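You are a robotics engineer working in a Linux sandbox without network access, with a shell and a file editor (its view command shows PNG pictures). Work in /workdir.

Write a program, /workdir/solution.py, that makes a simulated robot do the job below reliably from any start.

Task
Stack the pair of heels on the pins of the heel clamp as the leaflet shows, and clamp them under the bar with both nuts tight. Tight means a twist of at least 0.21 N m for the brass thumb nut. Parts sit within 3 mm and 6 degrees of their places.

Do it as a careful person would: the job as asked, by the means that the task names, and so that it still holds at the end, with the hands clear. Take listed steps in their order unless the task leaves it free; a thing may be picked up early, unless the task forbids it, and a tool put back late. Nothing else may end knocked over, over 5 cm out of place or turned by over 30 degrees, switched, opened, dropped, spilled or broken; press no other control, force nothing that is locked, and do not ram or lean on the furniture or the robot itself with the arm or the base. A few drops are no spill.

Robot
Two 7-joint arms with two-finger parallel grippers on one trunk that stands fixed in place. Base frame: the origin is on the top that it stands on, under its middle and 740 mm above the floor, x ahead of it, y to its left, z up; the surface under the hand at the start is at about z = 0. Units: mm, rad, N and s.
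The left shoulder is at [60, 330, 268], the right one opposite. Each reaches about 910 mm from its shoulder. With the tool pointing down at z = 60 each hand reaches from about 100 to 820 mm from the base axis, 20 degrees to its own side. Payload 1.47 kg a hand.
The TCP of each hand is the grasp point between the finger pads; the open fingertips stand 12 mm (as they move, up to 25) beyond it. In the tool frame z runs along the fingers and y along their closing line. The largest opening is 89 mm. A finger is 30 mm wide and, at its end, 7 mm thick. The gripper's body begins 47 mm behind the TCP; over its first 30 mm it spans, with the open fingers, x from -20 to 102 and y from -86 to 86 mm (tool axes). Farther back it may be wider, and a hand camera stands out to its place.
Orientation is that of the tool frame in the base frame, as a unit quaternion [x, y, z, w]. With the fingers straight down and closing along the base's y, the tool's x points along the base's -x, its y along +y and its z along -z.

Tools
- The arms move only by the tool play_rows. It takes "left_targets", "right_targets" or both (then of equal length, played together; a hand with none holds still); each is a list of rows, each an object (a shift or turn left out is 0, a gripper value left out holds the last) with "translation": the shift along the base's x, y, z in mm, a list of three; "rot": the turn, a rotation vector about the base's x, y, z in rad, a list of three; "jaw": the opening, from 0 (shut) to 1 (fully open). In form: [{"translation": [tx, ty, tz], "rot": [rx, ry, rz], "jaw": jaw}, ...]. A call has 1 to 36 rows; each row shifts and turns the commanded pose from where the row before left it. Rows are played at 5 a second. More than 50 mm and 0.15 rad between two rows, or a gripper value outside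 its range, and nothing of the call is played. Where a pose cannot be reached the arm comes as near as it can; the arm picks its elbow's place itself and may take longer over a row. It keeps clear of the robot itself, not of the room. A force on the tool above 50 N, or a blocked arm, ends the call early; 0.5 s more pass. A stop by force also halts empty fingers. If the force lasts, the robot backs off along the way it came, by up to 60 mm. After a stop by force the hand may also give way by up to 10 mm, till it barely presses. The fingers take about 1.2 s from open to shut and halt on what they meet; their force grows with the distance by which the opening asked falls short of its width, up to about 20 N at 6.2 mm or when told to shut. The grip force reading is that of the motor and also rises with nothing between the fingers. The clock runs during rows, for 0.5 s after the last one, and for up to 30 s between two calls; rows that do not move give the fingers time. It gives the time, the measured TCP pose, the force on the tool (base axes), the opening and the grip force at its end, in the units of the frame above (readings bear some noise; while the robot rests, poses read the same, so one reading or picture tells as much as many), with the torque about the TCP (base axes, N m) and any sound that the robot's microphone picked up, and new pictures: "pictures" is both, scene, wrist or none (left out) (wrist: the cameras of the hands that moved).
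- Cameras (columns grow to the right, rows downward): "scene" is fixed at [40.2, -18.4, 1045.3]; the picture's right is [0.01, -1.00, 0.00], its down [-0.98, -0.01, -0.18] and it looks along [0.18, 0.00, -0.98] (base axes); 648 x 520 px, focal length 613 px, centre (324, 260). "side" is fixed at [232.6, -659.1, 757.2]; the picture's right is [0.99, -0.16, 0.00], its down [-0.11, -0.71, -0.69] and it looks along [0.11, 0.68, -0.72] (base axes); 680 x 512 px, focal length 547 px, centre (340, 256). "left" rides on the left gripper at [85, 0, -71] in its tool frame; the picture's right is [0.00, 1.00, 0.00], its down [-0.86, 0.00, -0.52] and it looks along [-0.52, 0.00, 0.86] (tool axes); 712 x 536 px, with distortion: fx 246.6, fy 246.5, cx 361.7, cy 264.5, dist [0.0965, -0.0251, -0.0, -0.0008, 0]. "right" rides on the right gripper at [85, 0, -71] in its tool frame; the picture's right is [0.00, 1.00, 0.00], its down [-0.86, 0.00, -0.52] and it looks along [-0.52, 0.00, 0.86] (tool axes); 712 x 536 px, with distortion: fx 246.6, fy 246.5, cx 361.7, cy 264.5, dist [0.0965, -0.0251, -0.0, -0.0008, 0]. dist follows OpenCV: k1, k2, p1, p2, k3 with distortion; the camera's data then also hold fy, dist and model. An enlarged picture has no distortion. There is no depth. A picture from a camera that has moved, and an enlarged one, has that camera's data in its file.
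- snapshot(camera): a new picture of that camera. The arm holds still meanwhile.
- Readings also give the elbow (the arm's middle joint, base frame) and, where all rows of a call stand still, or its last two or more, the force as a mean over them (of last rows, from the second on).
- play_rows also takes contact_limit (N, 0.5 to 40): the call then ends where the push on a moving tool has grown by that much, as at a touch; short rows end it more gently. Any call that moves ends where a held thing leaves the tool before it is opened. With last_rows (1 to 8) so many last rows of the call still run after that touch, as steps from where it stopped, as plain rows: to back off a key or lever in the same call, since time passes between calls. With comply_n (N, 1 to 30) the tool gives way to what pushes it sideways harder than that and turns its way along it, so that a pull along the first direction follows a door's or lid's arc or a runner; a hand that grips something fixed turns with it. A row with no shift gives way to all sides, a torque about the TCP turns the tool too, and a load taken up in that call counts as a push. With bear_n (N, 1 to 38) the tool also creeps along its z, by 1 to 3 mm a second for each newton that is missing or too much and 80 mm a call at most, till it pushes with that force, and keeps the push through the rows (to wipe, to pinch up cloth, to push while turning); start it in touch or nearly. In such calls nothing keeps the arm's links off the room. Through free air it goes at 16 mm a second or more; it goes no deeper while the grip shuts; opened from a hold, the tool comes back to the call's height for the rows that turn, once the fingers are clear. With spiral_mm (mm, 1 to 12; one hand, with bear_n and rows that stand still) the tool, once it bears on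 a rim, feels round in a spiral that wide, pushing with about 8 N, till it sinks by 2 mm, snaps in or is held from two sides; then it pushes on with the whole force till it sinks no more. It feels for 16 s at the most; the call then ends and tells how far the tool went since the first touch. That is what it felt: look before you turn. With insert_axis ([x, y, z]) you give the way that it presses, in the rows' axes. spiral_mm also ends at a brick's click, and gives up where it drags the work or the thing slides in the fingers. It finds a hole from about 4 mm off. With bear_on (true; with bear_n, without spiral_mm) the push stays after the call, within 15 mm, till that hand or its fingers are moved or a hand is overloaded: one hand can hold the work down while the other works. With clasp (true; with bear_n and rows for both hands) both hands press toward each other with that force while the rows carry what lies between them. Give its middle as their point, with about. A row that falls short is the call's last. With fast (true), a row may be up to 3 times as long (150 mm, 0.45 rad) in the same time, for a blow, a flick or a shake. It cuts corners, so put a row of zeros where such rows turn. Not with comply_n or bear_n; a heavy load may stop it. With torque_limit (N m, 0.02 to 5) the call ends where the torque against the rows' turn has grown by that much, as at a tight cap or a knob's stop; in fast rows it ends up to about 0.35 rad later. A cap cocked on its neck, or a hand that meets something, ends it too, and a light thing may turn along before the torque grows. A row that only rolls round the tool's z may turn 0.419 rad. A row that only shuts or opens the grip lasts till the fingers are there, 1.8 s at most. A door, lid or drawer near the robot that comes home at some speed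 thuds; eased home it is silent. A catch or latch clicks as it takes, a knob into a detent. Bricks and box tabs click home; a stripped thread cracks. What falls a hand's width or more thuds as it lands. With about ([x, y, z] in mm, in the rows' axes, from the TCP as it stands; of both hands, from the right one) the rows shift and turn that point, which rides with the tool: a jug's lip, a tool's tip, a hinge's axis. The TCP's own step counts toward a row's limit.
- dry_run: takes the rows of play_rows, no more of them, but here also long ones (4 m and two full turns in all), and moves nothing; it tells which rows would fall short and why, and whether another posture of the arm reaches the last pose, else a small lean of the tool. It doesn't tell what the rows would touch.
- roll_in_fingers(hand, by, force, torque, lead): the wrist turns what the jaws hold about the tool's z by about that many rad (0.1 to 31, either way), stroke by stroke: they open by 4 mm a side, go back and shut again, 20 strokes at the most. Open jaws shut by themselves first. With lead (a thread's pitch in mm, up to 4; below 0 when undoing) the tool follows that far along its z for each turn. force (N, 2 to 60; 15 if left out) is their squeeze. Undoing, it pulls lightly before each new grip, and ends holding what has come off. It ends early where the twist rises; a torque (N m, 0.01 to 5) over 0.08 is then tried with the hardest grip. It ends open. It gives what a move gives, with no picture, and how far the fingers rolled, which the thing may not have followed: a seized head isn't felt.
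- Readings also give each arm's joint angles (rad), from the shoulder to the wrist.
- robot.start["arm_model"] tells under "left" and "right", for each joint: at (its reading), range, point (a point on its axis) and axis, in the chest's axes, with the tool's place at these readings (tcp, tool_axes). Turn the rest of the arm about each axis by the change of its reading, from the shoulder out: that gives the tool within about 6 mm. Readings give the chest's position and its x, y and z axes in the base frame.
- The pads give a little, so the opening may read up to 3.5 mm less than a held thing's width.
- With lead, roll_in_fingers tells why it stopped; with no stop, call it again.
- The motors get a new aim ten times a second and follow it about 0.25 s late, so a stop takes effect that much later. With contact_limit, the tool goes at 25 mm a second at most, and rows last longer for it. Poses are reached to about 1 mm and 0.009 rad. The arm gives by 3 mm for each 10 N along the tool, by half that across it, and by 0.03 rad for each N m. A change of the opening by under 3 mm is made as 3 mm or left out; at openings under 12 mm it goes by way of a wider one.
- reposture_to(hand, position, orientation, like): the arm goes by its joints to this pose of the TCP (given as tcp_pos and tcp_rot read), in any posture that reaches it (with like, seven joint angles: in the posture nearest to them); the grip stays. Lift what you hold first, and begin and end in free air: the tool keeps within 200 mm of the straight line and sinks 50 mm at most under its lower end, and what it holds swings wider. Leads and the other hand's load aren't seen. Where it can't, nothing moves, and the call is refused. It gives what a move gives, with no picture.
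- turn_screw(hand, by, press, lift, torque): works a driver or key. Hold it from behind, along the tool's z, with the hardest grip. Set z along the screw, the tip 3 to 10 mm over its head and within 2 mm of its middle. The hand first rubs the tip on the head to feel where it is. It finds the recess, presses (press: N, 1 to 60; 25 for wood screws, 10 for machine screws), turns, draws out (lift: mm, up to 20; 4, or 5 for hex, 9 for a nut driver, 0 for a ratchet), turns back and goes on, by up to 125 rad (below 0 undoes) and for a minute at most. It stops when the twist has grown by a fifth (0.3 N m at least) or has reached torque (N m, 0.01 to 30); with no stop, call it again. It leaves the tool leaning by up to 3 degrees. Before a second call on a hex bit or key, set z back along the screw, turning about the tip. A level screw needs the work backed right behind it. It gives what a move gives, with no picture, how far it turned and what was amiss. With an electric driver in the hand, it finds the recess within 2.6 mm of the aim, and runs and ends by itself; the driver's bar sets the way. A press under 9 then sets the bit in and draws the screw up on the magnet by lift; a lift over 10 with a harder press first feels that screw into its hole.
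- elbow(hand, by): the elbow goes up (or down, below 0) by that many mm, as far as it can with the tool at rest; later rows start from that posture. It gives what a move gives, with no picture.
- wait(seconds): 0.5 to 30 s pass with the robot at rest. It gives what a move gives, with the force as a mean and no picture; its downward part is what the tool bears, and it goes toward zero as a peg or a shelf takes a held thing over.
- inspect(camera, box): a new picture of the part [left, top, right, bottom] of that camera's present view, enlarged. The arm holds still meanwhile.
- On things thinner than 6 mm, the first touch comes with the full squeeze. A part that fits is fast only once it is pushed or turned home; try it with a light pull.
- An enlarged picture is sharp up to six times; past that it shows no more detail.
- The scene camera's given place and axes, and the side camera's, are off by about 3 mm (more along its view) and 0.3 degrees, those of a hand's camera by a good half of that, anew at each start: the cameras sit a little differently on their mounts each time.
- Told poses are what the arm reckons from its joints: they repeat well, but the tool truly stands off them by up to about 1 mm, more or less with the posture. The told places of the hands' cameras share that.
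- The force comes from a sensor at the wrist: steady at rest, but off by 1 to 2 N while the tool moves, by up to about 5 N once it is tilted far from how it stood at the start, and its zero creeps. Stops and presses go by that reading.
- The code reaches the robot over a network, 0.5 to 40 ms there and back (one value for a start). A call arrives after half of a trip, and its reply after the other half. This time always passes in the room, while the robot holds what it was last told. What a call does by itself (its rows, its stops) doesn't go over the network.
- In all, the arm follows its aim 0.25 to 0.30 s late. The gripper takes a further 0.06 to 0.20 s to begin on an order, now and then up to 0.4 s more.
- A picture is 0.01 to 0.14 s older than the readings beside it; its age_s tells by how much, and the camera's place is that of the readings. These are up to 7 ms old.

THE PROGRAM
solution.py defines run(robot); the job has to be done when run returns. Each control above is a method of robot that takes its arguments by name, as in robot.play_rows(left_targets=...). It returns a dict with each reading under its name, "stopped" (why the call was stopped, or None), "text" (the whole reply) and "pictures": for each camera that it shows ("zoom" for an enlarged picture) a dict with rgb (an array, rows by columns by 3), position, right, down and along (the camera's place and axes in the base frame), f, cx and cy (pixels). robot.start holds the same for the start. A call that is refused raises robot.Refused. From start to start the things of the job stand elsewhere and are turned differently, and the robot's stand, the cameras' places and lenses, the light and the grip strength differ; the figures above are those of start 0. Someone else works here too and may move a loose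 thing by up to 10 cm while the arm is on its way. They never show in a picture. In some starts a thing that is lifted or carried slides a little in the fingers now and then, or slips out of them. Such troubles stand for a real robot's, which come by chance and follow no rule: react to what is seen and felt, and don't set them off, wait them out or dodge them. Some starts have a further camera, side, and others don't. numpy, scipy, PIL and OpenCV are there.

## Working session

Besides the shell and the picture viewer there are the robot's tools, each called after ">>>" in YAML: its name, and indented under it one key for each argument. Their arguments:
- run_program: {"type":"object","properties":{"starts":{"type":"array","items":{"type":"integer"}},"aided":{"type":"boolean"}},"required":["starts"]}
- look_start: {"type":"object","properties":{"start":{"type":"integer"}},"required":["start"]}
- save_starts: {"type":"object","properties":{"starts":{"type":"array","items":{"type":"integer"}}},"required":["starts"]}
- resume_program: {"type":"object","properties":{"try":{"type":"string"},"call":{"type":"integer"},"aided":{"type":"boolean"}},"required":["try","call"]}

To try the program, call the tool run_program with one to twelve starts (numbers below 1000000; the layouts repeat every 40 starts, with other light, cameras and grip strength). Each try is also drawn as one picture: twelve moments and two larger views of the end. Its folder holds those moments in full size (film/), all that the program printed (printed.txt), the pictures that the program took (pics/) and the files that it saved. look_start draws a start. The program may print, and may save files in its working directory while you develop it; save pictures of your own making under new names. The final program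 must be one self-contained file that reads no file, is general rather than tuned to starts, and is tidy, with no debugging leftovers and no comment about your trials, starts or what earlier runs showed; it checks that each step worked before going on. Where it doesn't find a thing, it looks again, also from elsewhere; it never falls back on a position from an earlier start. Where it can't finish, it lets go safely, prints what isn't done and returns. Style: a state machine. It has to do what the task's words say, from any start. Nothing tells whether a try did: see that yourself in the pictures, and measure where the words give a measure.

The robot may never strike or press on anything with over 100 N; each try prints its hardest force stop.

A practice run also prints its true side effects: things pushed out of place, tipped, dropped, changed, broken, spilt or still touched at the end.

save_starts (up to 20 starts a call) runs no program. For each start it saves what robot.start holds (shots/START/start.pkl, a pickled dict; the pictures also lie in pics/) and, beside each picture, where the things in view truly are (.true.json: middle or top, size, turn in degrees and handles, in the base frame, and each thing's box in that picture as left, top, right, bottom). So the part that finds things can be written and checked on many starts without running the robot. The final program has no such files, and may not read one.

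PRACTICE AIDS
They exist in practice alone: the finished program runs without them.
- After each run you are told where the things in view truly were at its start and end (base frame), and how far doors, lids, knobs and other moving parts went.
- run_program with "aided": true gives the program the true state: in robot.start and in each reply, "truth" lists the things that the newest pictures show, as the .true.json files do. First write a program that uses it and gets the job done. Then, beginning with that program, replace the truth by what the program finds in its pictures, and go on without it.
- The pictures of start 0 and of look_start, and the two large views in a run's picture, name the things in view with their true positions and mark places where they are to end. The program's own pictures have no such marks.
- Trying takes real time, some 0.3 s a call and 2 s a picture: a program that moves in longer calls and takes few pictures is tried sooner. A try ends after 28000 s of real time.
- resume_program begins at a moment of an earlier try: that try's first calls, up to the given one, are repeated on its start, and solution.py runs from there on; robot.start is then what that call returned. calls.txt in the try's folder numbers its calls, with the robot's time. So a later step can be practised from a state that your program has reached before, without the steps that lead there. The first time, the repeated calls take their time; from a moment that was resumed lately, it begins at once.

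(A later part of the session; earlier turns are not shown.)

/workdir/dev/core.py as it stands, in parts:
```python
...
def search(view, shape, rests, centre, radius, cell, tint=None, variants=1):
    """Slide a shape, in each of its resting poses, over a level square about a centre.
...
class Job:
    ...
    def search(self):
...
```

>>> run_program:
  starts: [120,121,122,125,130,134,136,137,154,156]

```text
start 120: the program ran to its end; ended at 908 s after 598 calls; force stops 0; side effects: none; picture: runs/023_start120/film.png
truly, at the start (base frame, mm): heel clamp middle [199.0, 7.0, 32.0], turned 76.0 degrees; wide heel lift middle [196.0, 196.0, 12.0], turned -83.0 degrees; wide heel lift middle [409.0, 297.0, 12.0], turned 88.0 degrees; medium heel lift middle [374.0, 204.0, 12.0], turned -19.0 degrees; medium heel lift middle [284.0, 342.0, 12.0], turned -93.0 degrees; narrow heel lift middle [292.0, 214.0, 12.0], turned -87.0 degrees; narrow heel lift middle [204.0, 306.0, 12.0], turned -83.0 degrees; rubber heel tip middle [127.0, -218.0, 4.0], turned 34.0 degrees; rubber heel tip middle [281.0, -229.0, 12.0], turned 156.0 degrees; clamp bar middle [391.0, -309.0, 13.0], turned 11.0 degrees; brass thumb nut middle [355.0, -230.0, 17.0], turned -6.0 degrees; brass thumb nut middle [198.0, -284.0, 17.0], turned 56.0 degrees; heel leaflet middle [546.0, 9.0, 133.0], turned -90.0 degrees; clamp parts board middle [295.0, -243.0, 4.0], turned -92.0 degrees; lift board middle [293.0, 260.0, 4.0], turned -90.0 degrees
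truly, at the end (base frame, mm): heel clamp middle [196.0, 7.0, 32.0], turned 75.0 degrees; wide heel lift middle [181.0, -34.0, 18.0], turned 76.0 degrees; wide heel lift middle [203.0, 51.0, 18.0], turned 76.0 degrees; medium heel lift middle [182.0, -35.0, 26.0], turned 75.0 degrees; medium heel lift middle [204.0, 50.0, 26.0], turned 76.0 degrees; narrow heel lift middle [183.0, -35.0, 34.0], turned 75.0 degrees; narrow heel lift middle [206.0, 50.0, 34.0], turned 76.0 degrees; rubber heel tip middle [207.0, 49.0, 42.0], turned 76.0 degrees; rubber heel tip middle [184.0, -36.0, 42.0], turned 76.0 degrees; clamp bar middle [195.0, 8.0, 51.0], turned 75.0 degrees; brass thumb nut middle [169.0, -94.0, 65.0], turned 20.0 degrees; brass thumb nut middle [222.0, 109.0, 65.0], turned 111.0 degrees
Setback: the wide lift cannot be put on as it is held.
Setback: the right arm was stopped on its way (stopped (right hand): the held thing left the tool; the commanded pose is now the measured one).
Setback: the rubber tip did not go down to its seat.
Setback: the rubber tip did not go down to its seat.
Setback: the rubber tip did not go down to its seat.
Setback: the rubber tip did not go down to its seat.
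Setback: the rubber tip did not go down to its seat.
Setback: the thumb nut did not go down to its seat.
Setback: the thumb nut did not go down to its seat.
A nut is tight, with a twist of 0.33 N m.
A nut is tight, with a twist of 0.36 N m.
The heels are stacked and clamped.

start 121: the program ran to its end; ended at 664 s after 448 calls; force stops 0; side effects: none; picture: runs/023_start121/film.png
truly, at the start (base frame, mm): heel clamp middle [197.0, -153.0, 32.0], turned 162.0 degrees; wide heel lift middle [173.0, 6.0, 12.0], turned -93.0 degrees; wide heel lift middle [376.0, 135.0, 12.0], turned 152.0 degrees; medium heel lift middle [389.0, 22.0, 12.0], turned 96.0 degrees; medium heel lift middle [266.0, 92.0, 12.0], turned -6.0 degrees; narrow heel lift middle [282.0, 17.0, 12.0], turned -87.0 degrees; narrow heel lift middle [194.0, 110.0, 12.0], turned -83.0 degrees; rubber heel tip middle [195.0, -363.0, 12.0], turned 138.0 degrees; rubber heel tip middle [342.0, -487.0, 12.0], turned 127.0 degrees; clamp bar middle [168.0, -497.0, 13.0], turned -8.0 degrees; brass thumb nut middle [412.0, -489.0, 17.0], turned -77.0 degrees; brass thumb nut middle [406.0, -404.0, 17.0], turned -135.0 degrees; heel leaflet middle [544.0, -197.0, 133.0], turned -91.0 degrees; lift board middle [283.0, 63.0, 4.0], turned -90.0 degrees; clamp parts board middle [293.0, -430.0, 4.0], turned -90.0 degrees; yellow cloth middle [356.0, -679.0, 16.0], its own corners [[312.0, -683.0, 19.0], [338.0, -794.0, 1.0], [311.0, -631.0, 11.0], [391.0, -608.0, 5.0]], 23% lying open
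truly, at the end (base frame, mm): heel clamp middle [197.0, -153.0, 32.0], turned 162.0 degrees; wide heel lift middle [238.0, -170.0, 18.0], turned 162.0 degrees; wide heel lift middle [154.0, -143.0, 18.0], turned 162.0 degrees; medium heel lift middle [238.0, -169.0, 26.0], turned 163.0 degrees; medium heel lift middle [155.0, -142.0, 26.0], turned 162.0 degrees; narrow heel lift middle [155.0, -141.0, 34.0], turned 162.0 degrees; narrow heel lift middle [239.0, -168.0, 34.0], turned 163.0 degrees; rubber heel tip middle [238.0, -167.0, 42.0], turned 164.0 degrees; rubber heel tip middle [154.0, -140.0, 42.0], turned 162.0 degrees; clamp bar middle [243.0, -158.0, 51.0], turned 169.0 degrees; brass thumb nut middle [412.0, -489.0, 17.0], turned -77.0 degrees; brass thumb nut middle [406.0, -404.0, 17.0], turned -135.0 degrees
Setback: the rubber tip did not go down to its seat.
Setback: the clamp is not where it was.
Setback: the clamp is not where it was.
Setback: the clamp is not where it was.
Setback: the clamp is not where it was.
Setback: the clamp is not where it was.
Setback: the clamp is not where it was.
Setback: the clamp is not where it was.
Setback: the clamp is not where it was.
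Setback: the clamp is not where it was.
Setback: the clamp is not where it was.
Setback: the clamp is not where it was.
Not done: 1 x bar, 2 x thumb nut.

start 122: the program ran to its end; ended at 774 s after 516 calls; force stops 0; side effects: none; picture: runs/023_start122/film.png
truly, at the start (base frame, mm): heel clamp middle [286.0, -352.0, 32.0], turned -11.0 degrees; wide heel lift middle [164.0, -227.0, 4.0], turned -23.0 degrees; wide heel lift middle [388.0, -60.0, 12.0], turned -88.0 degrees; medium heel lift middle [386.0, -152.0, 12.0], turned -96.0 degrees; medium heel lift middle [299.0, -59.0, 12.0], turned -99.0 degrees; narrow heel lift middle [296.0, -151.0, 12.0], turned -88.0 degrees; narrow heel lift middle [209.0, -57.0, 12.0], turned -84.0 degrees; rubber heel tip middle [68.0, -576.0, 4.0], turned 176.0 degrees; rubber heel tip middle [274.0, -562.0, 12.0], turned -95.0 degrees; clamp bar middle [296.0, -644.0, 13.0], turned 0.0 degrees; brass thumb nut middle [348.0, -515.0, 9.0], turned 21.0 degrees; brass thumb nut middle [421.0, -601.0, 17.0], turned -173.0 degrees; lift board middle [298.0, -105.0, 4.0], turned -91.0 degrees; heel leaflet middle [548.0, -292.0, 133.0], turned -89.0 degrees; clamp parts board middle [296.0, -599.0, 4.0], turned -90.0 degrees
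truly, at the end (base frame, mm): heel clamp middle [286.0, -352.0, 32.0], turned -12.0 degrees; wide heel lift middle [330.0, -357.0, 18.0], turned -12.0 degrees; wide heel lift middle [244.0, -340.0, 18.0], turned -12.0 degrees; medium heel lift middle [330.0, -358.0, 26.0], turned -11.0 degrees; medium heel lift middle [244.0, -341.0, 26.0], turned -11.0 degrees; narrow heel lift middle [330.0, -360.0, 34.0], turned -11.0 degrees; narrow heel lift middle [243.0, -343.0, 34.0], turned -11.0 degrees; rubber heel tip middle [242.0, -343.0, 42.0], turned -11.0 degrees; rubber heel tip middle [328.0, -361.0, 42.0], turned -11.0 degrees; clamp bar middle [287.0, -352.0, 51.0], turned 169.0 degrees; brass thumb nut middle [389.0, -373.0, 65.0], turned 23.0 degrees; brass thumb nut middle [299.0, -250.0, 9.0], turned -162.0 degrees; heel leaflet middle [548.0, -292.0, 133.0], turned -89.0 degrees
Setback: the fingers missed the narrow lift.
Setback: the narrow lift is not where it was.
A nut is tight, with a twist of 0.33 N m.
Setback: the thumb nut cannot be put on as it is held.
Setback: reposture_to was refused: it found no way there; nothing moved.
Setback: reposture_to was refused: it found no way there; nothing moved.
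Setback: reposture_to was refused: it found no way there; nothing moved.
Setback: reposture_to was refused: it found no way there; nothing moved.
Setback: reposture_to was refused: it found no way there; nothing moved.
Setback: reposture_to was refused: it found no way there; nothing moved.
Setback: reposture_to was refused: it found no way there; nothing moved.
Setback: reposture_to was refused: it found no way there; nothing moved.
Setback: reposture_to was refused: it found no way there; nothing moved.
Not done: 1 x thumb nut.

start 125: the program ran to its end; ended at 678 s after 483 calls; force stops 0; side effects: none; picture: runs/023_start125/film.png
truly, at the start (base frame, mm): heel clamp middle [264.0, -288.0, 32.0], turned 35.0 degrees; wide heel lift middle [155.0, -115.0, 10.0], turned -8.0 degrees; wide heel lift middle [415.0, 13.0, 12.0], turned 65.0 degrees; medium heel lift middle [395.0, -104.0, 12.0], turned 87.0 degrees; medium heel lift middle [322.0, -3.0, 12.0], turned -111.0 degrees; narrow heel lift middle [294.0, -98.0, 12.0], turned -88.0 degrees; narrow heel lift middle [217.0, -34.0, 12.0], turned 160.0 degrees; rubber heel tip middle [79.0, -495.0, 4.0], turned -141.0 degrees; rubber heel tip middle [266.0, -468.0, 12.0], turned -119.0 degrees; clamp bar middle [281.0, -577.0, 13.0], turned 171.0 degrees; brass thumb nut middle [387.0, -510.0, 17.0], turned 93.0 degrees; brass thumb nut middle [407.0, -465.0, 17.0], turned -86.0 degrees; heel leaflet middle [544.0, -305.0, 133.0], turned -89.0 degrees; clamp parts board middle [293.0, -530.0, 4.0], turned -90.0 degrees; lift board middle [296.0, -52.0, 4.0], turned -91.0 degrees; yellow cloth middle [356.0, -779.0, 16.0], its own corners [[312.0, -783.0, 19.0], [338.0,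 -894.0, 1.0], [311.0, -731.0, 11.0], [391.0, -708.0, 5.0]], 23% lying open
truly, at the end (base frame, mm): heel clamp middle [264.0, -288.0, 32.0], turned 35.0 degrees; wide heel lift middle [226.0, -311.0, 18.0], turned 35.0 degrees; wide heel lift middle [299.0, -261.0, 18.0], turned 35.0 degrees; medium heel lift middle [227.0, -312.0, 26.0], turned 35.0 degrees; medium heel lift middle [300.0, -262.0, 26.0], turned 35.0 degrees; narrow heel lift middle [228.0, -313.0, 34.0], turned 35.0 degrees; narrow heel lift middle [300.0, -263.0, 34.0], turned 35.0 degrees; rubber heel tip middle [300.0, -264.0, 42.0], turned 35.0 degrees; rubber heel tip middle [228.0, -314.0, 42.0], turned 35.0 degrees; clamp bar middle [265.0, -289.0, 51.0], turned -145.0 degrees; brass thumb nut middle [380.0, -505.0, 17.0], turned 94.0 degrees; brass thumb nut middle [351.0, -229.0, 65.0], turned -86.0 degrees; heel leaflet middle [544.0, -305.0, 133.0], turned -89.0 degrees
Setback: the wide lift did not go down to its seat.
Setback: the narrow lift did not go down to its seat.
A nut is tight, with a twist of 0.36 N m.
Setback: reposture_to was refused: it found no way there; nothing moved.
Setback: reposture_to was refused: it found no way there; nothing moved.
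Setback: reposture_to was refused: it found no way there; nothing moved.
Setback: reposture_to was refused: it found no way there; nothing moved.
Setback: reposture_to was refused: it found no way there; nothing moved.
Setback: reposture_to was refused: it found no way there; nothing moved.
Setback: reposture_to was refused: it found no way there; nothing moved.
Setback: reposture_to was refused: it found no way there; nothing moved.
Setback: reposture_to was refused: it found no way there; nothing moved.
Setback: reposture_to was refused: it found no way there; nothing moved.
Setback: reposture_to was refused: it found no way there; nothing moved.
Not done: 1 x thumb nut.

start 130: the program ran to its end; ended at 878 s after 515 calls; force stops 0; side effects: none; picture: runs/023_start130/film.png
truly, at the start (base frame, mm): heel clamp middle [270.0, -208.0, 32.0], turned 141.0 degrees; wide heel lift middle [150.0, 26.0, 9.0], turned 95.0 degrees; wide heel lift middle [383.0, 106.0, 12.0], turned -87.0 degrees; medium heel lift middle [394.0, 2.0, 12.0], turned 157.0 degrees; medium heel lift middle [293.0, 106.0, 12.0], turned -98.0 degrees; narrow heel lift middle [313.0, -5.0, 12.0], turned 171.0 degrees; narrow heel lift middle [204.0, 106.0, 12.0], turned -83.0 degrees; rubber heel tip middle [178.0, -393.0, 12.0], turned -67.0 degrees; rubber heel tip middle [278.0, -386.0, 12.0], turned -95.0 degrees; clamp bar middle [325.0, -504.0, 12.0], turned 164.0 degrees; brass thumb nut middle [358.0, -420.0, 17.0], turned 47.0 degrees; brass thumb nut middle [408.0, -386.0, 17.0], turned -90.0 degrees; heel leaflet middle [543.0, -190.0, 133.0], turned -90.0 degrees; clamp parts board middle [301.0, -423.0, 4.0], turned -90.0 degrees; lift board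 middle [293.0, 60.0, 4.0], turned -90.0 degrees; yellow cloth middle [356.0, -679.0, 16.0], its own corners [[312.0, -683.0, 19.0], [338.0, -794.0, 1.0], [311.0, -631.0, 11.0], [391.0, -608.0, 5.0]], 23% lying open
truly, at the end (base frame, mm): heel clamp middle [269.0, -208.0, 32.0], turned 141.0 degrees; wide heel lift middle [302.0, -239.0, 18.0], turned 141.0 degrees; wide heel lift middle [233.0, -183.0, 18.0], turned 141.0 degrees; medium heel lift middle [234.0, -183.0, 26.0], turned 141.0 degrees; medium heel lift middle [302.0, -238.0, 26.0], turned 141.0 degrees; narrow heel lift middle [303.0, -237.0, 34.0], turned 141.0 degrees; narrow heel lift middle [235.0, -181.0, 34.0], turned 141.0 degrees; rubber heel tip middle [236.0, -181.0, 42.0], turned 141.0 degrees; rubber heel tip middle [304.0, -236.0, 42.0], turned 141.0 degrees; clamp bar middle [270.0, -209.0, 51.0], turned -39.0 degrees; brass thumb nut middle [351.0, -275.0, 65.0], turned 154.0 degrees; brass thumb nut middle [188.0, -142.0, 65.0], turned -32.0 degrees
Setback: the rubber tip did not go down to its seat.
Setback: the bar does not lie as it seemed to.
Setback: the thumb nut does not lie as it seemed to.
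A nut is tight, with a twist of 0.31 N m.
A nut is tight, with a twist of 0.29 N m.
The heels are stacked and clamped.

start 134: the program ran to its end; ended at 1020 s after 642 calls; force stops 0; side effects: none; picture: runs/023_start134/film.png
truly, at the start (base frame, mm): heel clamp middle [204.0, -195.0, 32.0], turned -174.0 degrees; wide heel lift middle [147.0, -1.0, 11.0], turned 52.0 degrees; wide heel lift middle [400.0, 74.0, 12.0], turned 85.0 degrees; medium heel lift middle [367.0, 1.0, 12.0], turned -103.0 degrees; medium heel lift middle [292.0, 103.0, 12.0], turned -106.0 degrees; narrow heel lift middle [285.0, 31.0, 12.0], turned -91.0 degrees; narrow heel lift middle [172.0, 159.0, 12.0], turned -102.0 degrees; rubber heel tip middle [160.0, -302.0, 4.0], turned -168.0 degrees; rubber heel tip middle [266.0, -405.0, 12.0], turned -95.0 degrees; clamp bar middle [223.0, -486.0, 13.0], turned -171.0 degrees; brass thumb nut middle [335.0, -386.0, 17.0], turned -159.0 degrees; brass thumb nut middle [387.0, -473.0, 17.0], turned 62.0 degrees; heel leaflet middle [544.0, -191.0, 133.0], turned -92.0 degrees; clamp parts board middle [288.0, -443.0, 4.0], turned -90.0 degrees; yellow cloth middle [356.0, -679.0, 16.0], its own corners [[312.0, -683.0, 19.0], [338.0, -794.0, 1.0], [311.0, -631.0, 11.0], [391.0, -608.0, 5.0]], 23% lying open; lift board middle [286.0, 58.0, 4.0], turned -98.0 degrees
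truly, at the end (base frame, mm): heel clamp middle [183.0, -194.0, 32.0], turned -177.0 degrees; wide heel lift middle [139.0, -200.0, 18.0], turned -177.0 degrees; wide heel lift middle [227.0, -195.0, 18.0], turned -176.0 degrees; medium heel lift middle [227.0, -194.0, 26.0], turned -176.0 degrees; medium heel lift middle [139.0, -199.0, 26.0], turned -176.0 degrees; narrow heel lift middle [140.0, -197.0, 34.0], turned -177.0 degrees; narrow heel lift middle [227.0, -192.0, 34.0], turned -176.0 degrees; rubber heel tip middle [139.0, -196.0, 42.0], turned -176.0 degrees; rubber heel tip middle [227.0, -191.0, 42.0], turned -176.0 degrees; clamp bar middle [183.0, -193.0, 51.0], turned -177.0 degrees; brass thumb nut middle [288.0, -188.0, 65.0], turned 175.0 degrees; brass thumb nut middle [78.0, -200.0, 65.0], turned -19.0 degrees
Setback: the rubber tip did not go down to its seat.
Setback: the rubber tip did not go down to its seat.
A nut is tight, with a twist of 0.36 N m.
A nut is tight, with a twist of 0.34 N m.
The heels are stacked and clamped.

start 136: the program ran to its end; ended at 1101 s after 722 calls; force stops 0; side effects: none; picture: runs/023_start136/film.png
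truly, at the start (base frame, mm): heel clamp middle [221.0, -215.0, 32.0], turned 178.0 degrees; wide heel lift middle [108.0, -23.0, 10.0], turned -97.0 degrees; wide heel lift middle [343.0, 63.0, 12.0], turned -158.0 degrees; medium heel lift middle [323.0, -22.0, 12.0], turned 22.0 degrees; medium heel lift middle [232.0, 69.0, 12.0], turned -91.0 degrees; narrow heel lift middle [242.0, -22.0, 12.0], turned -80.0 degrees; narrow heel lift middle [120.0, 74.0, 12.0], turned 145.0 degrees; rubber heel tip middle [48.0, -447.0, 4.0], turned 41.0 degrees; rubber heel tip middle [186.0, -414.0, 12.0], turned 12.0 degrees; clamp bar middle [307.0, -537.0, 13.0], turned -168.0 degrees; brass thumb nut middle [277.0, -438.0, 17.0], turned 133.0 degrees; brass thumb nut middle [347.0, -433.0, 17.0], turned -95.0 degrees; heel leaflet middle [494.0, -248.0, 133.0], turned -91.0 degrees; lift board middle [238.0, 24.0, 4.0], turned -83.0 degrees; yellow cloth middle [306.0, -729.0, 16.0], its own corners [[262.0, -733.0, 19.0], [288.0, -844.0, 1.0], [261.0, -681.0, 11.0], [341.0, -658.0, 5.0]], 23% lying open; clamp parts board middle [236.0, -461.0, 4.0], turned -95.0 degrees
truly, at the end (base frame, mm): heel clamp middle [182.0, -215.0, 32.0], turned 180.0 degrees; wide heel lift middle [227.0, -219.0, 18.0], turned -180.0 degrees; wide heel lift middle [139.0, -219.0, 18.0], turned 180.0 degrees; medium heel lift middle [227.0, -218.0, 26.0], turned -180.0 degrees; medium heel lift middle [138.0, -217.0, 26.0], turned 180.0 degrees; narrow heel lift middle [139.0, -216.0, 34.0], turned 180.0 degrees; narrow heel lift middle [227.0, -216.0, 34.0], turned -180.0 degrees; rubber heel tip middle [138.0, -215.0, 42.0], turned 180.0 degrees; rubber heel tip middle [227.0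, -215.0, 42.0], turned 179.0 degrees; clamp bar middle [183.0, -215.0, 51.0], turned 0.0 degrees; brass thumb nut middle [77.0, -215.0, 66.0], turned -46.0 degrees; brass thumb nut middle [287.0, -216.0, 65.0], turned 33.0 degrees; lift board middle [238.0, 24.0, 4.0], turned -83.0 degrees; clamp parts board middle [236.0, -461.0, 4.0], turned -95.0 degrees; heel leaflet middle [494.0, -248.0, 133.0], turned -91.0 degrees
Setback: reposture_to was refused: it found no way there; nothing moved.
Setback: reposture_to was refused: it found no way there; nothing moved.
A nut is tight, with a twist of 0.38 N m.
Impasse: the nut turns without coming tight.
Not done: 1 x thumb nut.

start 137: the program ran to its end; ended at 876 s after 509 calls; force stops 0; side effects: none; picture: runs/023_start137/film.png
truly, at the start (base frame, mm): heel clamp middle [222.0, 11.0, 32.0], turned -58.0 degrees; wide heel lift middle [161.0, 217.0, 10.0], turned 38.0 degrees; wide heel lift middle [414.0, 334.0, 12.0], turned 89.0 degrees; medium heel lift middle [381.0, 208.0, 12.0], turned -97.0 degrees; medium heel lift middle [338.0, 305.0, 12.0], turned 5.0 degrees; narrow heel lift middle [303.0, 224.0, 12.0], turned -8.0 degrees; narrow heel lift middle [207.0, 305.0, 12.0], turned -85.0 degrees; rubber heel tip middle [170.0, -221.0, 12.0], turned 4.0 degrees; rubber heel tip middle [271.0, -193.0, 12.0], turned -95.0 degrees; clamp bar middle [365.0, -279.0, 13.0], turned 171.0 degrees; brass thumb nut middle [341.0, -213.0, 17.0], turned -61.0 degrees; brass thumb nut middle [401.0, -193.0, 17.0], turned -90.0 degrees; heel leaflet middle [548.0, 2.0, 133.0], turned -91.0 degrees; clamp parts board middle [293.0, -230.0, 4.0], turned -90.0 degrees
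truly, at the end (base frame, mm): heel clamp middle [221.0, 11.0, 32.0], turned -58.0 degrees; wide heel lift middle [201.0, 50.0, 18.0], turned -57.0 degrees; wide heel lift middle [248.0, -24.0, 18.0], turned -57.0 degrees; medium heel lift middle [247.0, -25.0, 26.0], turned -57.0 degrees; medium heel lift middle [199.0, 50.0, 26.0], turned -57.0 degrees; narrow heel lift middle [198.0, 49.0, 34.0], turned -57.0 degrees; narrow heel lift middle [246.0, -26.0, 34.0], turned -57.0 degrees; rubber heel tip middle [245.0, -26.0, 42.0], turned -59.0 degrees; rubber heel tip middle [197.0, 49.0, 42.0], turned -57.0 degrees; clamp bar middle [221.0, 11.0, 51.0], turned 122.0 degrees; brass thumb nut middle [277.0, -77.0, 65.0], turned -173.0 degrees; brass thumb nut middle [165.0, 100.0, 65.0], turned -58.0 degrees
Setback: the rubber tip is not where it was.
A nut is tight, with a twist of 0.38 N m.
A nut is tight, with a twist of 0.35 N m.
The heels are stacked and clamped.

start 154: the program ran to its end; ended at 317 s after 235 calls; force stops 0; side effects: none; picture: runs/023_start154/film.png
truly, at the start (base frame, mm): heel clamp middle [272.0, -316.0, 32.0], turned 165.0 degrees; wide heel lift middle [221.0, -130.0, 12.0], turned -56.0 degrees; wide heel lift middle [428.0, 18.0, 10.0], turned 74.0 degrees; medium heel lift middle [387.0, -75.0, 12.0], turned -92.0 degrees; medium heel lift middle [295.0, 12.0, 12.0], turned -95.0 degrees; narrow heel lift middle [298.0, -79.0, 12.0], turned -84.0 degrees; narrow heel lift middle [205.0, 8.0, 12.0], turned -80.0 degrees; rubber heel tip middle [68.0, -510.0, 4.0], turned 170.0 degrees; rubber heel tip middle [283.0, -491.0, 12.0], turned 75.0 degrees; clamp bar middle [299.0, -561.0, 13.0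], turned 4.0 degrees; brass thumb nut middle [341.0, -475.0, 17.0], turned -86.0 degrees; brass thumb nut middle [386.0, -466.0, 17.0], turned 8.0 degrees; lift board middle [297.0, -33.0, 4.0], turned -87.0 degrees; heel leaflet middle [549.0, -362.0, 133.0], turned -90.0 degrees; yellow cloth middle [357.0, -779.0, 16.0], its own corners [[312.0, -783.0, 19.0], [338.0, -894.0, 1.0], [311.0, -731.0, 11.0], [391.0, -708.0, 5.0]], 23% lying open
truly, at the end (base frame, mm): heel clamp middle [272.0, -316.0, 32.0], turned 165.0 degrees; wide heel lift middle [313.0, -331.0, 18.0], turned 164.0 degrees; wide heel lift middle [228.0, -308.0, 18.0], turned 164.0 degrees; medium heel lift middle [314.0, -330.0, 26.0], turned 167.0 degrees; medium heel lift middle [229.0, -307.0, 26.0], turned 165.0 degrees; narrow heel lift middle [230.0, -305.0, 34.0], turned 165.0 degrees; narrow heel lift middle [315.0, -328.0, 34.0], turned 165.0 degrees; rubber heel tip middle [230.0, -304.0, 42.0], turned 165.0 degrees; rubber heel tip middle [314.0, -328.0, 42.0], turned 165.0 degrees; clamp bar middle [299.0, -561.0, 13.0], turned 4.0 degrees; brass thumb nut middle [341.0, -475.0, 17.0], turned -86.0 degrees; brass thumb nut middle [386.0, -466.0, 17.0], turned 8.0 degrees; heel leaflet middle [549.0, -362.0, 133.0], turned -90.0 degrees
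Impasse: no hand can take up a bar.
Not done: 1 x bar, 2 x thumb nut.

start 156: the program ran to its end; ended at 846 s after 506 calls; force stops 0; side effects: none; picture: runs/023_start156/film.png
truly, at the start (base frame, mm): heel clamp middle [222.0, -183.0, 32.0], turned 157.0 degrees; wide heel lift middle [156.0, -36.0, 12.0], turned -83.0 degrees; wide heel lift middle [358.0, 74.0, 12.0], turned -51.0 degrees; medium heel lift middle [331.0, -36.0, 12.0], turned -95.0 degrees; medium heel lift middle [255.0, 47.0, 12.0], turned 99.0 degrees; narrow heel lift middle [242.0, -36.0, 12.0], turned -87.0 degrees; narrow heel lift middle [145.0, 39.0, 12.0], turned 16.0 degrees; rubber heel tip middle [103.0, -462.0, 10.0], turned 153.0 degrees; rubber heel tip middle [220.0, -457.0, 12.0], turned -101.0 degrees; clamp bar middle [296.0, -555.0, 13.0], turned -13.0 degrees; brass thumb nut middle [305.0, -398.0, 9.0], turned 147.0 degrees; brass thumb nut middle [359.0, -452.0, 17.0], turned -6.0 degrees; heel leaflet middle [499.0, -245.0, 133.0], turned -90.0 degrees; lift board middle [243.0, 10.0, 4.0], turned -90.0 degrees; yellow cloth middle [306.0, -729.0, 16.0], its own corners [[262.0, -733.0, 19.0], [288.0, -844.0, 1.0], [261.0, -681.0, 11.0], [341.0, -658.0, 5.0]], 23% lying open
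truly, at the end (base frame, mm): heel clamp middle [222.0, -182.0, 32.0], turned 157.0 degrees; wide heel lift middle [180.0, -168.0, 18.0], turned 157.0 degrees; wide heel lift middle [260.0, -203.0, 18.0], turned 156.0 degrees; medium heel lift middle [262.0, -202.0, 26.0], turned 157.0 degrees; medium heel lift middle [181.0, -167.0, 26.0], turned 157.0 degrees; narrow heel lift middle [262.0, -201.0, 34.0], turned 157.0 degrees; narrow heel lift middle [182.0, -166.0, 34.0], turned 157.0 degrees; rubber heel tip middle [263.0, -199.0, 42.0], turned 156.0 degrees; rubber heel tip middle [182.0, -165.0, 42.0], turned 157.0 degrees; clamp bar middle [223.0, -182.0, 51.0], turned -24.0 degrees; brass thumb nut middle [318.0, -224.0, 65.0], turned 92.0 degrees; brass thumb nut middle [125.0, -140.0, 65.0], turned 102.0 degrees; heel leaflet middle [499.0, -245.0, 133.0], turned -90.0 degrees
Setback: the right hand did not get where it should (out of reach).
Setback: the right hand did not get where it should (out of reach).
Setback: reposture_to was refused: it found no way there; nothing moved.
Setback: reposture_to was refused: it found no way there; nothing moved.
Setback: the rubber tip did not go down to its seat.
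A nut is tight, with a twist of 0.34 N m.
A nut is tight, with a twist of 0.34 N m.
The heels are stacked and clamped.
```

```bash
cd /workdir
grep -n -B14 -A3 '!! Setback the rubber tip did not' runs/023_start120/log.txt | cut -c1-260 | head -75
```

```text
300-== align c213 t336.2 cpu86 rubber tip 
301-   fit assembly v[81] [209.34  51.1   95.45  76.27   0.7 ] sup0.92 seen0.80 moved[-0.    0.47 -0.33] 0.59
302-   fit assembly v[81] [209.33  51.1   95.45  76.27   0.7 ] sup0.92 seen0.80 moved[-0. -0. -0.] 0.01
303-   fit rubber tip v[81] [209.33  51.1   95.45  76.27   0.7 ] sup0.92 seen0.80 moved[-0.    0.47 -0.33] 0.6
304-   fit assembly v[82] [199.32   6.93   0.29  76.07   0.21] sup0.73 seen0.62 moved[ 0.11 -0.37  0.3 ] 0.15
305-   c216 t338.2 play l n4 d[  0.6   -1.07 -48.43] r[-0.7  0.3 -0.2]  -> [209.5, 49.6, 71.9] F[-0.2, -0.3, 0.0] T[0.05, -0.03, 0.0] o46.0 g25.8 
306-   fit assembly v[83] [209.45  49.87  47.3   76.17   0.44] sup0.81 seen0.77 moved[-0.01  0.15  0.15] 0.17
307-   fit assembly v[83] [209.45  49.87  47.29  76.17   0.43] sup0.81 seen0.77 moved[ 0.   -0.01 -0.01] 0.01
308-   fit rubber tip v[83] [209.45  49.87  47.29  76.17   0.43] sup0.81 seen0.77 moved[-0.01  0.14  0.15] 0.2
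309-   fit assembly v[84] [199.42   6.87   0.14  75.96   0.23] sup0.77 seen0.68 moved[ 0.1  -0.06 -0.15] 0.11
310-== insert c218 t338.2 cpu86 rubber tip 
311-   c219 t339.4 play l n1 d[ 0.23 -0.15 -2.31] r[-0.1  0.1 -0.2]  -> [210.0, 48.9, 69.8] F[0.0, -0.4, 0.0] T[0.06, -0.01, -0.01] o46.0 g25.7 
312-   c220 t341.2 play l n6 d[ 0.   0.  -8.3] r[0. 0. 0.] {'contact_limit': 9.0} -> [210.2, 49.5, 66.4] F[0.2, 0.5, 0.7] T[0.08, 0.0, 0.0] o46.0 g25.8 stopped in row 6 (left hand): the force on the tool changed by as much as was asked; the commanded pose now 
313-   c221 t342.2 play l n2 d[-0.07 -0.13  3.06] r[0.1 0.2 0.4] {'contact_limit': 12.0} -> [210.5, 48.9, 70.1] F[0.0, -0.5, -0.1] T[0.08, -0.01, -0.01] o46.0 g25.7 
314:!! Setback the rubber tip did not go down to its seat
315-== recover c221 t342.2 cpu86 rubber tip 
316-   c222 t343.8 play l n5 d[ 0.    0.   48.68] r[0. 0. 0.]  -> [210.0, 48.5, 118.7] F[-0.2, -0.3, -0.3] T[0.04, -0.04, -0.01] o46.0 g25.8 
317-== carry c222 t343.8 cpu86 rubber tip 
--
319-== align c223 t344.7 cpu87 rubber tip 
320-   fit assembly v[85] [209.84  49.87  95.87  76.19   0.31] sup0.93 seen0.79 moved[ 0.   -0.12 -0.12] 0.10
321-   fit assembly v[85] [209.84  49.84  95.84  76.17   0.35] sup0.92 seen0.80 moved[-0.   -0.03 -0.03] 0.05
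322-   fit rubber tip v[85] [209.84  49.84  95.84  76.17   0.35] sup0.92 seen0.80 moved[ 0.   -0.15 -0.15] 0.1
323-   fit assembly v[86] [199.54   6.85   0.26  75.97   0.26] sup0.73 seen0.62 moved[ 0.12 -0.03  0.12] 0.04
324-   c226 t346.6 play l n4 d[  0.11  -0.21 -48.9 ] r[ 0.1 -0.4 -0.2]  -> [209.9, 49.5, 71.7] F[0.0, -0.3, 0.2] T[0.04, -0.01, 0.0] o46.0 g25.6 
325-   fit assembly v[87] [209.88  49.69  47.06  75.75   0.53] sup0.81 seen0.77 moved[-0.    0.11  0.12] 0.10
326-   fit assembly v[87] [209.88  49.65  47.02  75.74   0.56] sup0.80 seen0.79 moved[ 0.   -0.04 -0.04] 0.04
327-   fit rubber tip v[87] [209.88  49.65  47.02  75.74   0.56] sup0.80 seen0.79 moved[-0.    0.08  0.08] 0.1
328-   fit assembly v[88] [199.36   6.63  -0.16  75.97   0.27] sup0.77 seen0.68 moved[-0.19 -0.21 -0.42] 0.03
329-== insert c228 t346.6 cpu88 rubber tip 
330-   c229 t347.9 play l n1 d[-0.15 -0.25 -2.53] r[-0.1  0.  -0.1]  -> [210.4, 48.9, 69.9] F[-0.1, -0.4, 0.0] T[0.06, -0.01, 0.0] o46.0 g25.1 
331-   c230 t349.5 play l n6 d[ 0.   0.  -8.3] r[ 0. -0.  0.] {'contact_limit': 9.0} -> [210.3, 49.1, 66.7] F[-0.1, 0.3, 0.6] T[0.06, 0.0, -0.01] o46.0 g26.0 stopped in row 5 (left hand): the force on the tool changed by as much as was asked; the commanded pos
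332-   c231 t350.2 play l n1 d[-0.24  0.15  2.47] r[0.2 0.2 0.2] {'contact_limit': 12.0} -> [210.0, 49.0, 69.4] F[0.1, -0.3, -0.1] T[0.04, 0.01, -0.02] o46.0 g25.4 
333:!! Setback the rubber tip did not go down to its seat
334-== recover c231 t350.2 cpu88 rubber tip 
335-   c232 t351.8 play l n5 d[ 0.   0.  49.6] r[0. 0. 0.]  -> [209.3, 48.6, 118.6] F[0.0, -0.2, -0.2] T[0.02, 0.0, -0.01] o46.0 g25.3 
336-== carry c232 t351.8 cpu88 rubber tip 
--
354-   fit assembly v[91] [209.95  47.57  46.84  75.69   8.05] sup0.59 seen0.82 moved[1.45 3.27 0.17] 5.97
355-   fit assembly v[91] [210.01  47.42  46.73  75.52   7.93] sup0.64 seen0.82 moved[ 0.06 -0.15 -0.11] 0.35
356-   fit assembly v[91] [209.62  50.11  44.33  75.98   9.95] sup0.39 seen0.94 moved[ 0.03  1.34 -2.06] 4.75
357-   fit assembly v[91] [209.58  50.35  44.63  76.08   9.51] sup0.39 seen0.94 moved[-0.05  0.24  0.29] 0.51
358-   fit assembly v[91] [210.71  55.39  48.22  76.25  12.65] sup0.41 seen0.94 moved[-0.56 -0.17  1.93] 2.13
359-   fit assembly v[91] [210.82  56.91  49.78  75.61   9.71] sup0.40 seen0.91 moved[0.11 1.52 1.56] 3.09
360-   fit assembly v[91] [207.33  40.86  44.8   75.5   15.56] sup0.27 seen0.92 moved[-0.59 -1.11 -1.7 ] 1.30
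361-   fit assembly v[91] [206.97  40.11  43.97  75.67  16.6 ] sup0.29 seen0.92 moved[-0.37 -0.75 -0.83] 1.09
362-   fit rubber tip v[91] [209.88  50.11  46.48  76.18   0.57] sup0.78 seen0.77 moved[-0.01  0.17  0.16] 0.1
363-   fit assembly v[92] [199.42   6.81  -0.33  75.95   0.27] sup0.76 seen0.69 moved[ 0.27  0.27 -0.33] 0.03
364-== insert c238 t354.8 cpu90 rubber tip 
365-   c239 t357.4 play l n1 d[ 0.32  0.13 -2.48] r[-0.1  0.1 -0. ]  -> [210.0, 49.4, 69.2] F[-0.1, -0.4, 0.0] T[0.06, -0.02, 0.01] o46.0 g26.1 
366-   c240 t359.4 play l n6 d[ 0.   0.  -8.3] r[-0.  0.  0.] {'contact_limit': 9.0} -> [209.7, 49.8, 64.0] F[0.0, -0.1, 0.9] T[0.07, 0.02, 0.01] o46.0 g25.5 stopped in row 6 (left hand): the force on the tool changed by as much as was asked; the commanded pos
367-   c241 t360.4 play l n2 d[ 0.5  -0.41  4.91] r[-0.   0.3 -0.2] {'contact_limit': 12.0} -> [210.0, 49.1, 68.6] F[0.0, -0.4, -0.1] T[0.06, -0.01, -0.01] o46.0 g25.3 
368:!! Setback the rubber tip did not go down to its seat
369-== recover c241 t360.4 cpu90 rubber tip 
370-   c242 t361.9 play l n5 d[ 0.    0.   50.35] r[0. 0. 0.]  -> [209.9, 49.6, 119.5] F[0.0, -0.2, -0.2] T[0.03, 0.01, -0.01] o46.0 g25.8 
371-== carry c242 t361.9 cpu90 rubber tip 
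--
389-   fit assembly v[95] [210.52  46.97  46.5   76.16   8.18] sup0.58 seen0.82 moved[1.33 3.13 0.02] 6.09
390-   fit assembly v[95] [210.67  47.22  46.78  75.75   8.33] sup0.58 seen0.82 moved[0.16 0.25 0.28] 0.47
391-   fit assembly v[95] [210.33  49.68  44.35  75.94   9.33] sup0.38 seen0.91 moved[ 0.05  1.36 -1.86] 5.18
392-   fit assembly v[95] [210.34  49.89  44.57  75.95   8.94] sup0.37 seen0.94 moved[0.01 0.22 0.22] 0.40
393-   fit assembly v[95] [211.79  54.86  48.18  76.84  12.86] sup0.35 seen0.80 moved[-0.14 -0.26  2.05] 1.73
394-   fit assembly v[95] [211.94  55.22  48.61  76.59  12.32] sup0.38 seen0.82 moved[0.15 0.35 0.43] 0.65
395-   fit assembly v[95] [208.13  40.2   44.31  75.33  15.17] sup0.30 seen0.83 moved[-0.5  -1.31 -1.97] 1.74
396-   fit assembly v[95] [207.91  38.68  42.77  75.78  17.2 ] sup0.34 seen0.88 moved[-0.22 -1.52 -1.54] 2.09
397-   fit rubber tip v[95] [210.55  49.63  46.31  76.39   0.43] sup0.79 seen0.77 moved[-0.01  0.14  0.15] 0.1
398-   fit assembly v[96] [199.59   6.63   0.17  76.07   0.28] sup0.77 seen0.69 moved[0.11 0.24 1.27] 0.10
399-== insert c248 t364.9 cpu93 rubber tip 
400-   c249 t367.6 play l n1 d[ 0.11  0.14 -0.88] r[-0.1  0.1  0. ]  -> [210.3, 49.3, 69.6] F[0.0, 0.0, 0.2] T[0.0, 0.0, 0.0] o46.0 g25.4 
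401-   c250 t369.3 play l n6 d[ 0.   0.  -8.3] r[-0.  0. -0.] {'contact_limit': 9.0} -> [210.4, 49.5, 66.3] F[-0.3, 0.2, 0.4] T[0.06, -0.02, 0.0] o46.0 g25.4 stopped in row 6 (left hand): the force on the tool changed by as much as was asked; the commanded pos
402-   c251 t370.3 play l n2 d[-0.11 -0.27  3.09] r[-0.2  0.2 -0.2] {'contact_limit': 12.0} -> [210.6, 49.5, 69.5] F[0.1, -0.5, -0.1] T[0.07, 0.01, 0.0] o46.0 g25.6 
403:!! Setback the rubber tip did not go down to its seat
404-== recover c251 t370.3 cpu93 rubber tip 
405-   c252 t371.8 play l n5 d[ 0.    0.   49.32] r[0. 0. 0.]  -> [210.4, 49.7, 119.2] F[0.1, -0.3, -0.4] T[0.03, 0.02, -0.01] o46.0 g25.7 
406-== carry c252 t371.8 cpu93 rubber tip 
```

```bash
cd /workdir && cat > dev/ins.py <<'E'
import re,sys,glob,numpy as np
np.set_printoptions(precision=1,suppress=True,linewidth=170)
for d in sorted(glob.glob(f'/workdir/runs/{sys.argv[1]}_*')):
    L=open(d+'/log.txt').read().split('\n');out={}
    for i,l in enumerate(L):
        if l.startswith('== insert'):
            kind=l.split(' ',5)[5].strip();a,b=L[i+1],L[i+2]
            g=lambda s,k:np.array(re.search(k+r'\[([^\]]*)\]',s).group(1).replace(',',' ').split(),float)
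            if 'contact' not in b:continue
            p0,p1,d_,F=g(a,'-> '),g(b,'-> '),g(b,' d'),g(b,' F')
            row=re.search(r'stopped in row (\d+)',b);n=re.search(r' n(\d+)',b).group(1)
            fail=L[i+4].startswith('!!')
            out.setdefault(kind,[]).append(f"{'FAIL' if fail else ''}{p1[2]-p0[2]-d_[2]-1.5:.1f}(r{row.group(1) if row else '-'}/{n} F{np.hypot(*F[:2]):.0f},{F[2]:.0f})")
    print(d[-8:]);[print('   ',k,*v) for k,v in out.items() if len(sys.argv)<3 or sys.argv[2] in k]
E
python3 dev/ins.py 023
```

```text
start120
    wide lift 0.1(r-/22 F1,5) 0.3(r22/22 F1,0)
    medium lift -0.8(r-/17 F0,2) -0.0(r-/17 F0,2)
    narrow lift 0.8(r-/11 F2,4) 0.0(r-/11 F2,4)
    rubber tip FAIL3.4(r6/6 F1,1) FAIL3.6(r5/6 F0,1) FAIL1.6(r6/6 F0,1) FAIL3.5(r6/6 F0,0) FAIL4.3(r5/6 F0,1) 1.2(r6/6 F0,0) 0.6(r-/6 F1,6)
    bar 0.7(r-/19 F1,3)
    thumb nut FAIL2.5(r7/10 F0,-1) FAIL3.3(r7/10 F0,-0) 1.4(r8/10 F1,-0) 0.7(r9/10 F1,-0)
start121
    wide lift -0.2(r-/22 F1,4) 0.1(r-/22 F3,6)
    medium lift -1.3(r-/17 F0,-0) 0.2(r-/17 F2,2)
    narrow lift 0.2(r-/11 F1,2) -0.6(r-/11 F1,2)
    rubber tip FAIL4.0(r6/6 F1,1) 1.1(r6/6 F1,0) 0.4(r-/6 F3,6)
start122
    wide lift -0.1(r-/22 F0,2) -0.7(r22/22 F1,1)
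    medium lift -0.4(r-/17 F1,-0) -0.1(r-/17 F0,2)
    narrow lift -0.7(r-/11 F0,2) 0.7(r-/11 F2,6)
    rubber tip 1.4(r6/6 F1,2) 1.5(r6/6 F1,1)
    bar -0.3(r-/19 F0,1)
    thumb nut 0.5(r9/10 F2,-2)
start125
    wide lift FAIL25.8(r8/22 F1,-0) -0.4(r-/22 F1,3) 0.0(r-/22 F1,3)
    medium lift -0.5(r-/17 F1,1) 0.6(r-/17 F2,2)
    narrow lift 0.7(r-/11 F2,3) FAIL10.2(r10/11 F0,0) -0.2(r-/11 F1,3)
    rubber tip 0.7(r-/6 F1,5) 1.2(r-/6 F4,7)
    bar 0.0(r-/19 F1,0)
    thumb nut 0.7(r9/10 F0,1)
start130
    wide lift -0.4(r-/22 F1,3) 0.5(r-/22 F3,7)
    medium lift -0.4(r-/17 F0,2) -0.8(r-/17 F0,0)
    narrow lift 0.4(r-/11 F1,3) -1.1(r-/11 F1,2)
    rubber tip 1.0(r6/6 F0,1) FAIL3.2(r6/6 F0,0) 0.2(r6/6 F0,1)
    bar 1.3(r-/19 F1,3)
    thumb nut -0.9(r10/10 F1,1) 0.2(r10/10 F0,0)
start134
    wide lift -0.8(r-/22 F2,4) 0.1(r-/22 F3,4)
    medium lift -0.8(r-/17 F0,1) 0.2(r-/17 F1,2)
    narrow lift -0.3(r11/11 F0,1) 0.0(r-/11 F0,3)
    rubber tip 0.7(r-/6 F2,6) FAIL2.7(r6/6 F0,-0) FAIL2.9(r6/6 F0,0) 0.5(r-/6 F3,6)
    bar 0.2(r-/19 F1,-0)
    thumb nut -0.6(r10/10 F1,-2) 0.3(r9/10 F3,0)
start136
    wide lift -0.9(r-/22 F4,2) 0.5(r-/22 F3,5)
    medium lift 0.2(r-/17 F0,1) -0.9(r-/17 F1,2)
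    narrow lift -0.9(r-/11 F3,1) 0.1(r-/11 F2,6)
    rubber tip 0.5(r-/6 F2,5) 0.3(r-/6 F1,5)
    bar 0.8(r-/19 F0,-0)
    thumb nut -0.7(r10/10 F2,-2) -0.1(r10/10 F0,-0)
start137
    wide lift 0.6(r-/22 F3,7) -0.3(r22/22 F0,1)
    medium lift 0.6(r-/17 F0,3) 0.3(r-/17 F1,7)
    narrow lift 0.1(r-/11 F2,6) 0.8(r11/11 F0,1)
    rubber tip 1.1(r-/6 F0,6) 0.4(r-/6 F1,5)
    bar 0.0(r-/19 F0,1)
    thumb nut 0.3(r10/10 F1,0) 0.2(r9/10 F0,0)
start154
    wide lift -0.1(r-/22 F3,4) -0.7(r-/22 F0,3)
    medium lift -0.7(r-/17 F0,0) -0.0(r-/17 F3,1)
    narrow lift 0.0(r-/11 F0,2) -0.5(r-/11 F1,2)
    rubber tip 1.1(r-/6 F3,6) -0.3(r-/6 F2,6)
start156
    wide lift -0.6(r22/22 F1,0) -0.0(r-/22 F2,4)
    medium lift -0.5(r-/17 F0,2) -1.1(r-/17 F0,0)
    narrow lift -0.1(r-/11 F1,2) 0.1(r-/11 F1,2)
    rubber tip FAIL5.6(r5/6 F1,0) 0.6(r6/6 F0,0) 1.2(r-/6 F1,6)
    bar 0.5(r-/19 F1,2)
    thumb nut -0.2(r10/10 F0,-0) 0.3(r9/10 F1,-1)
```

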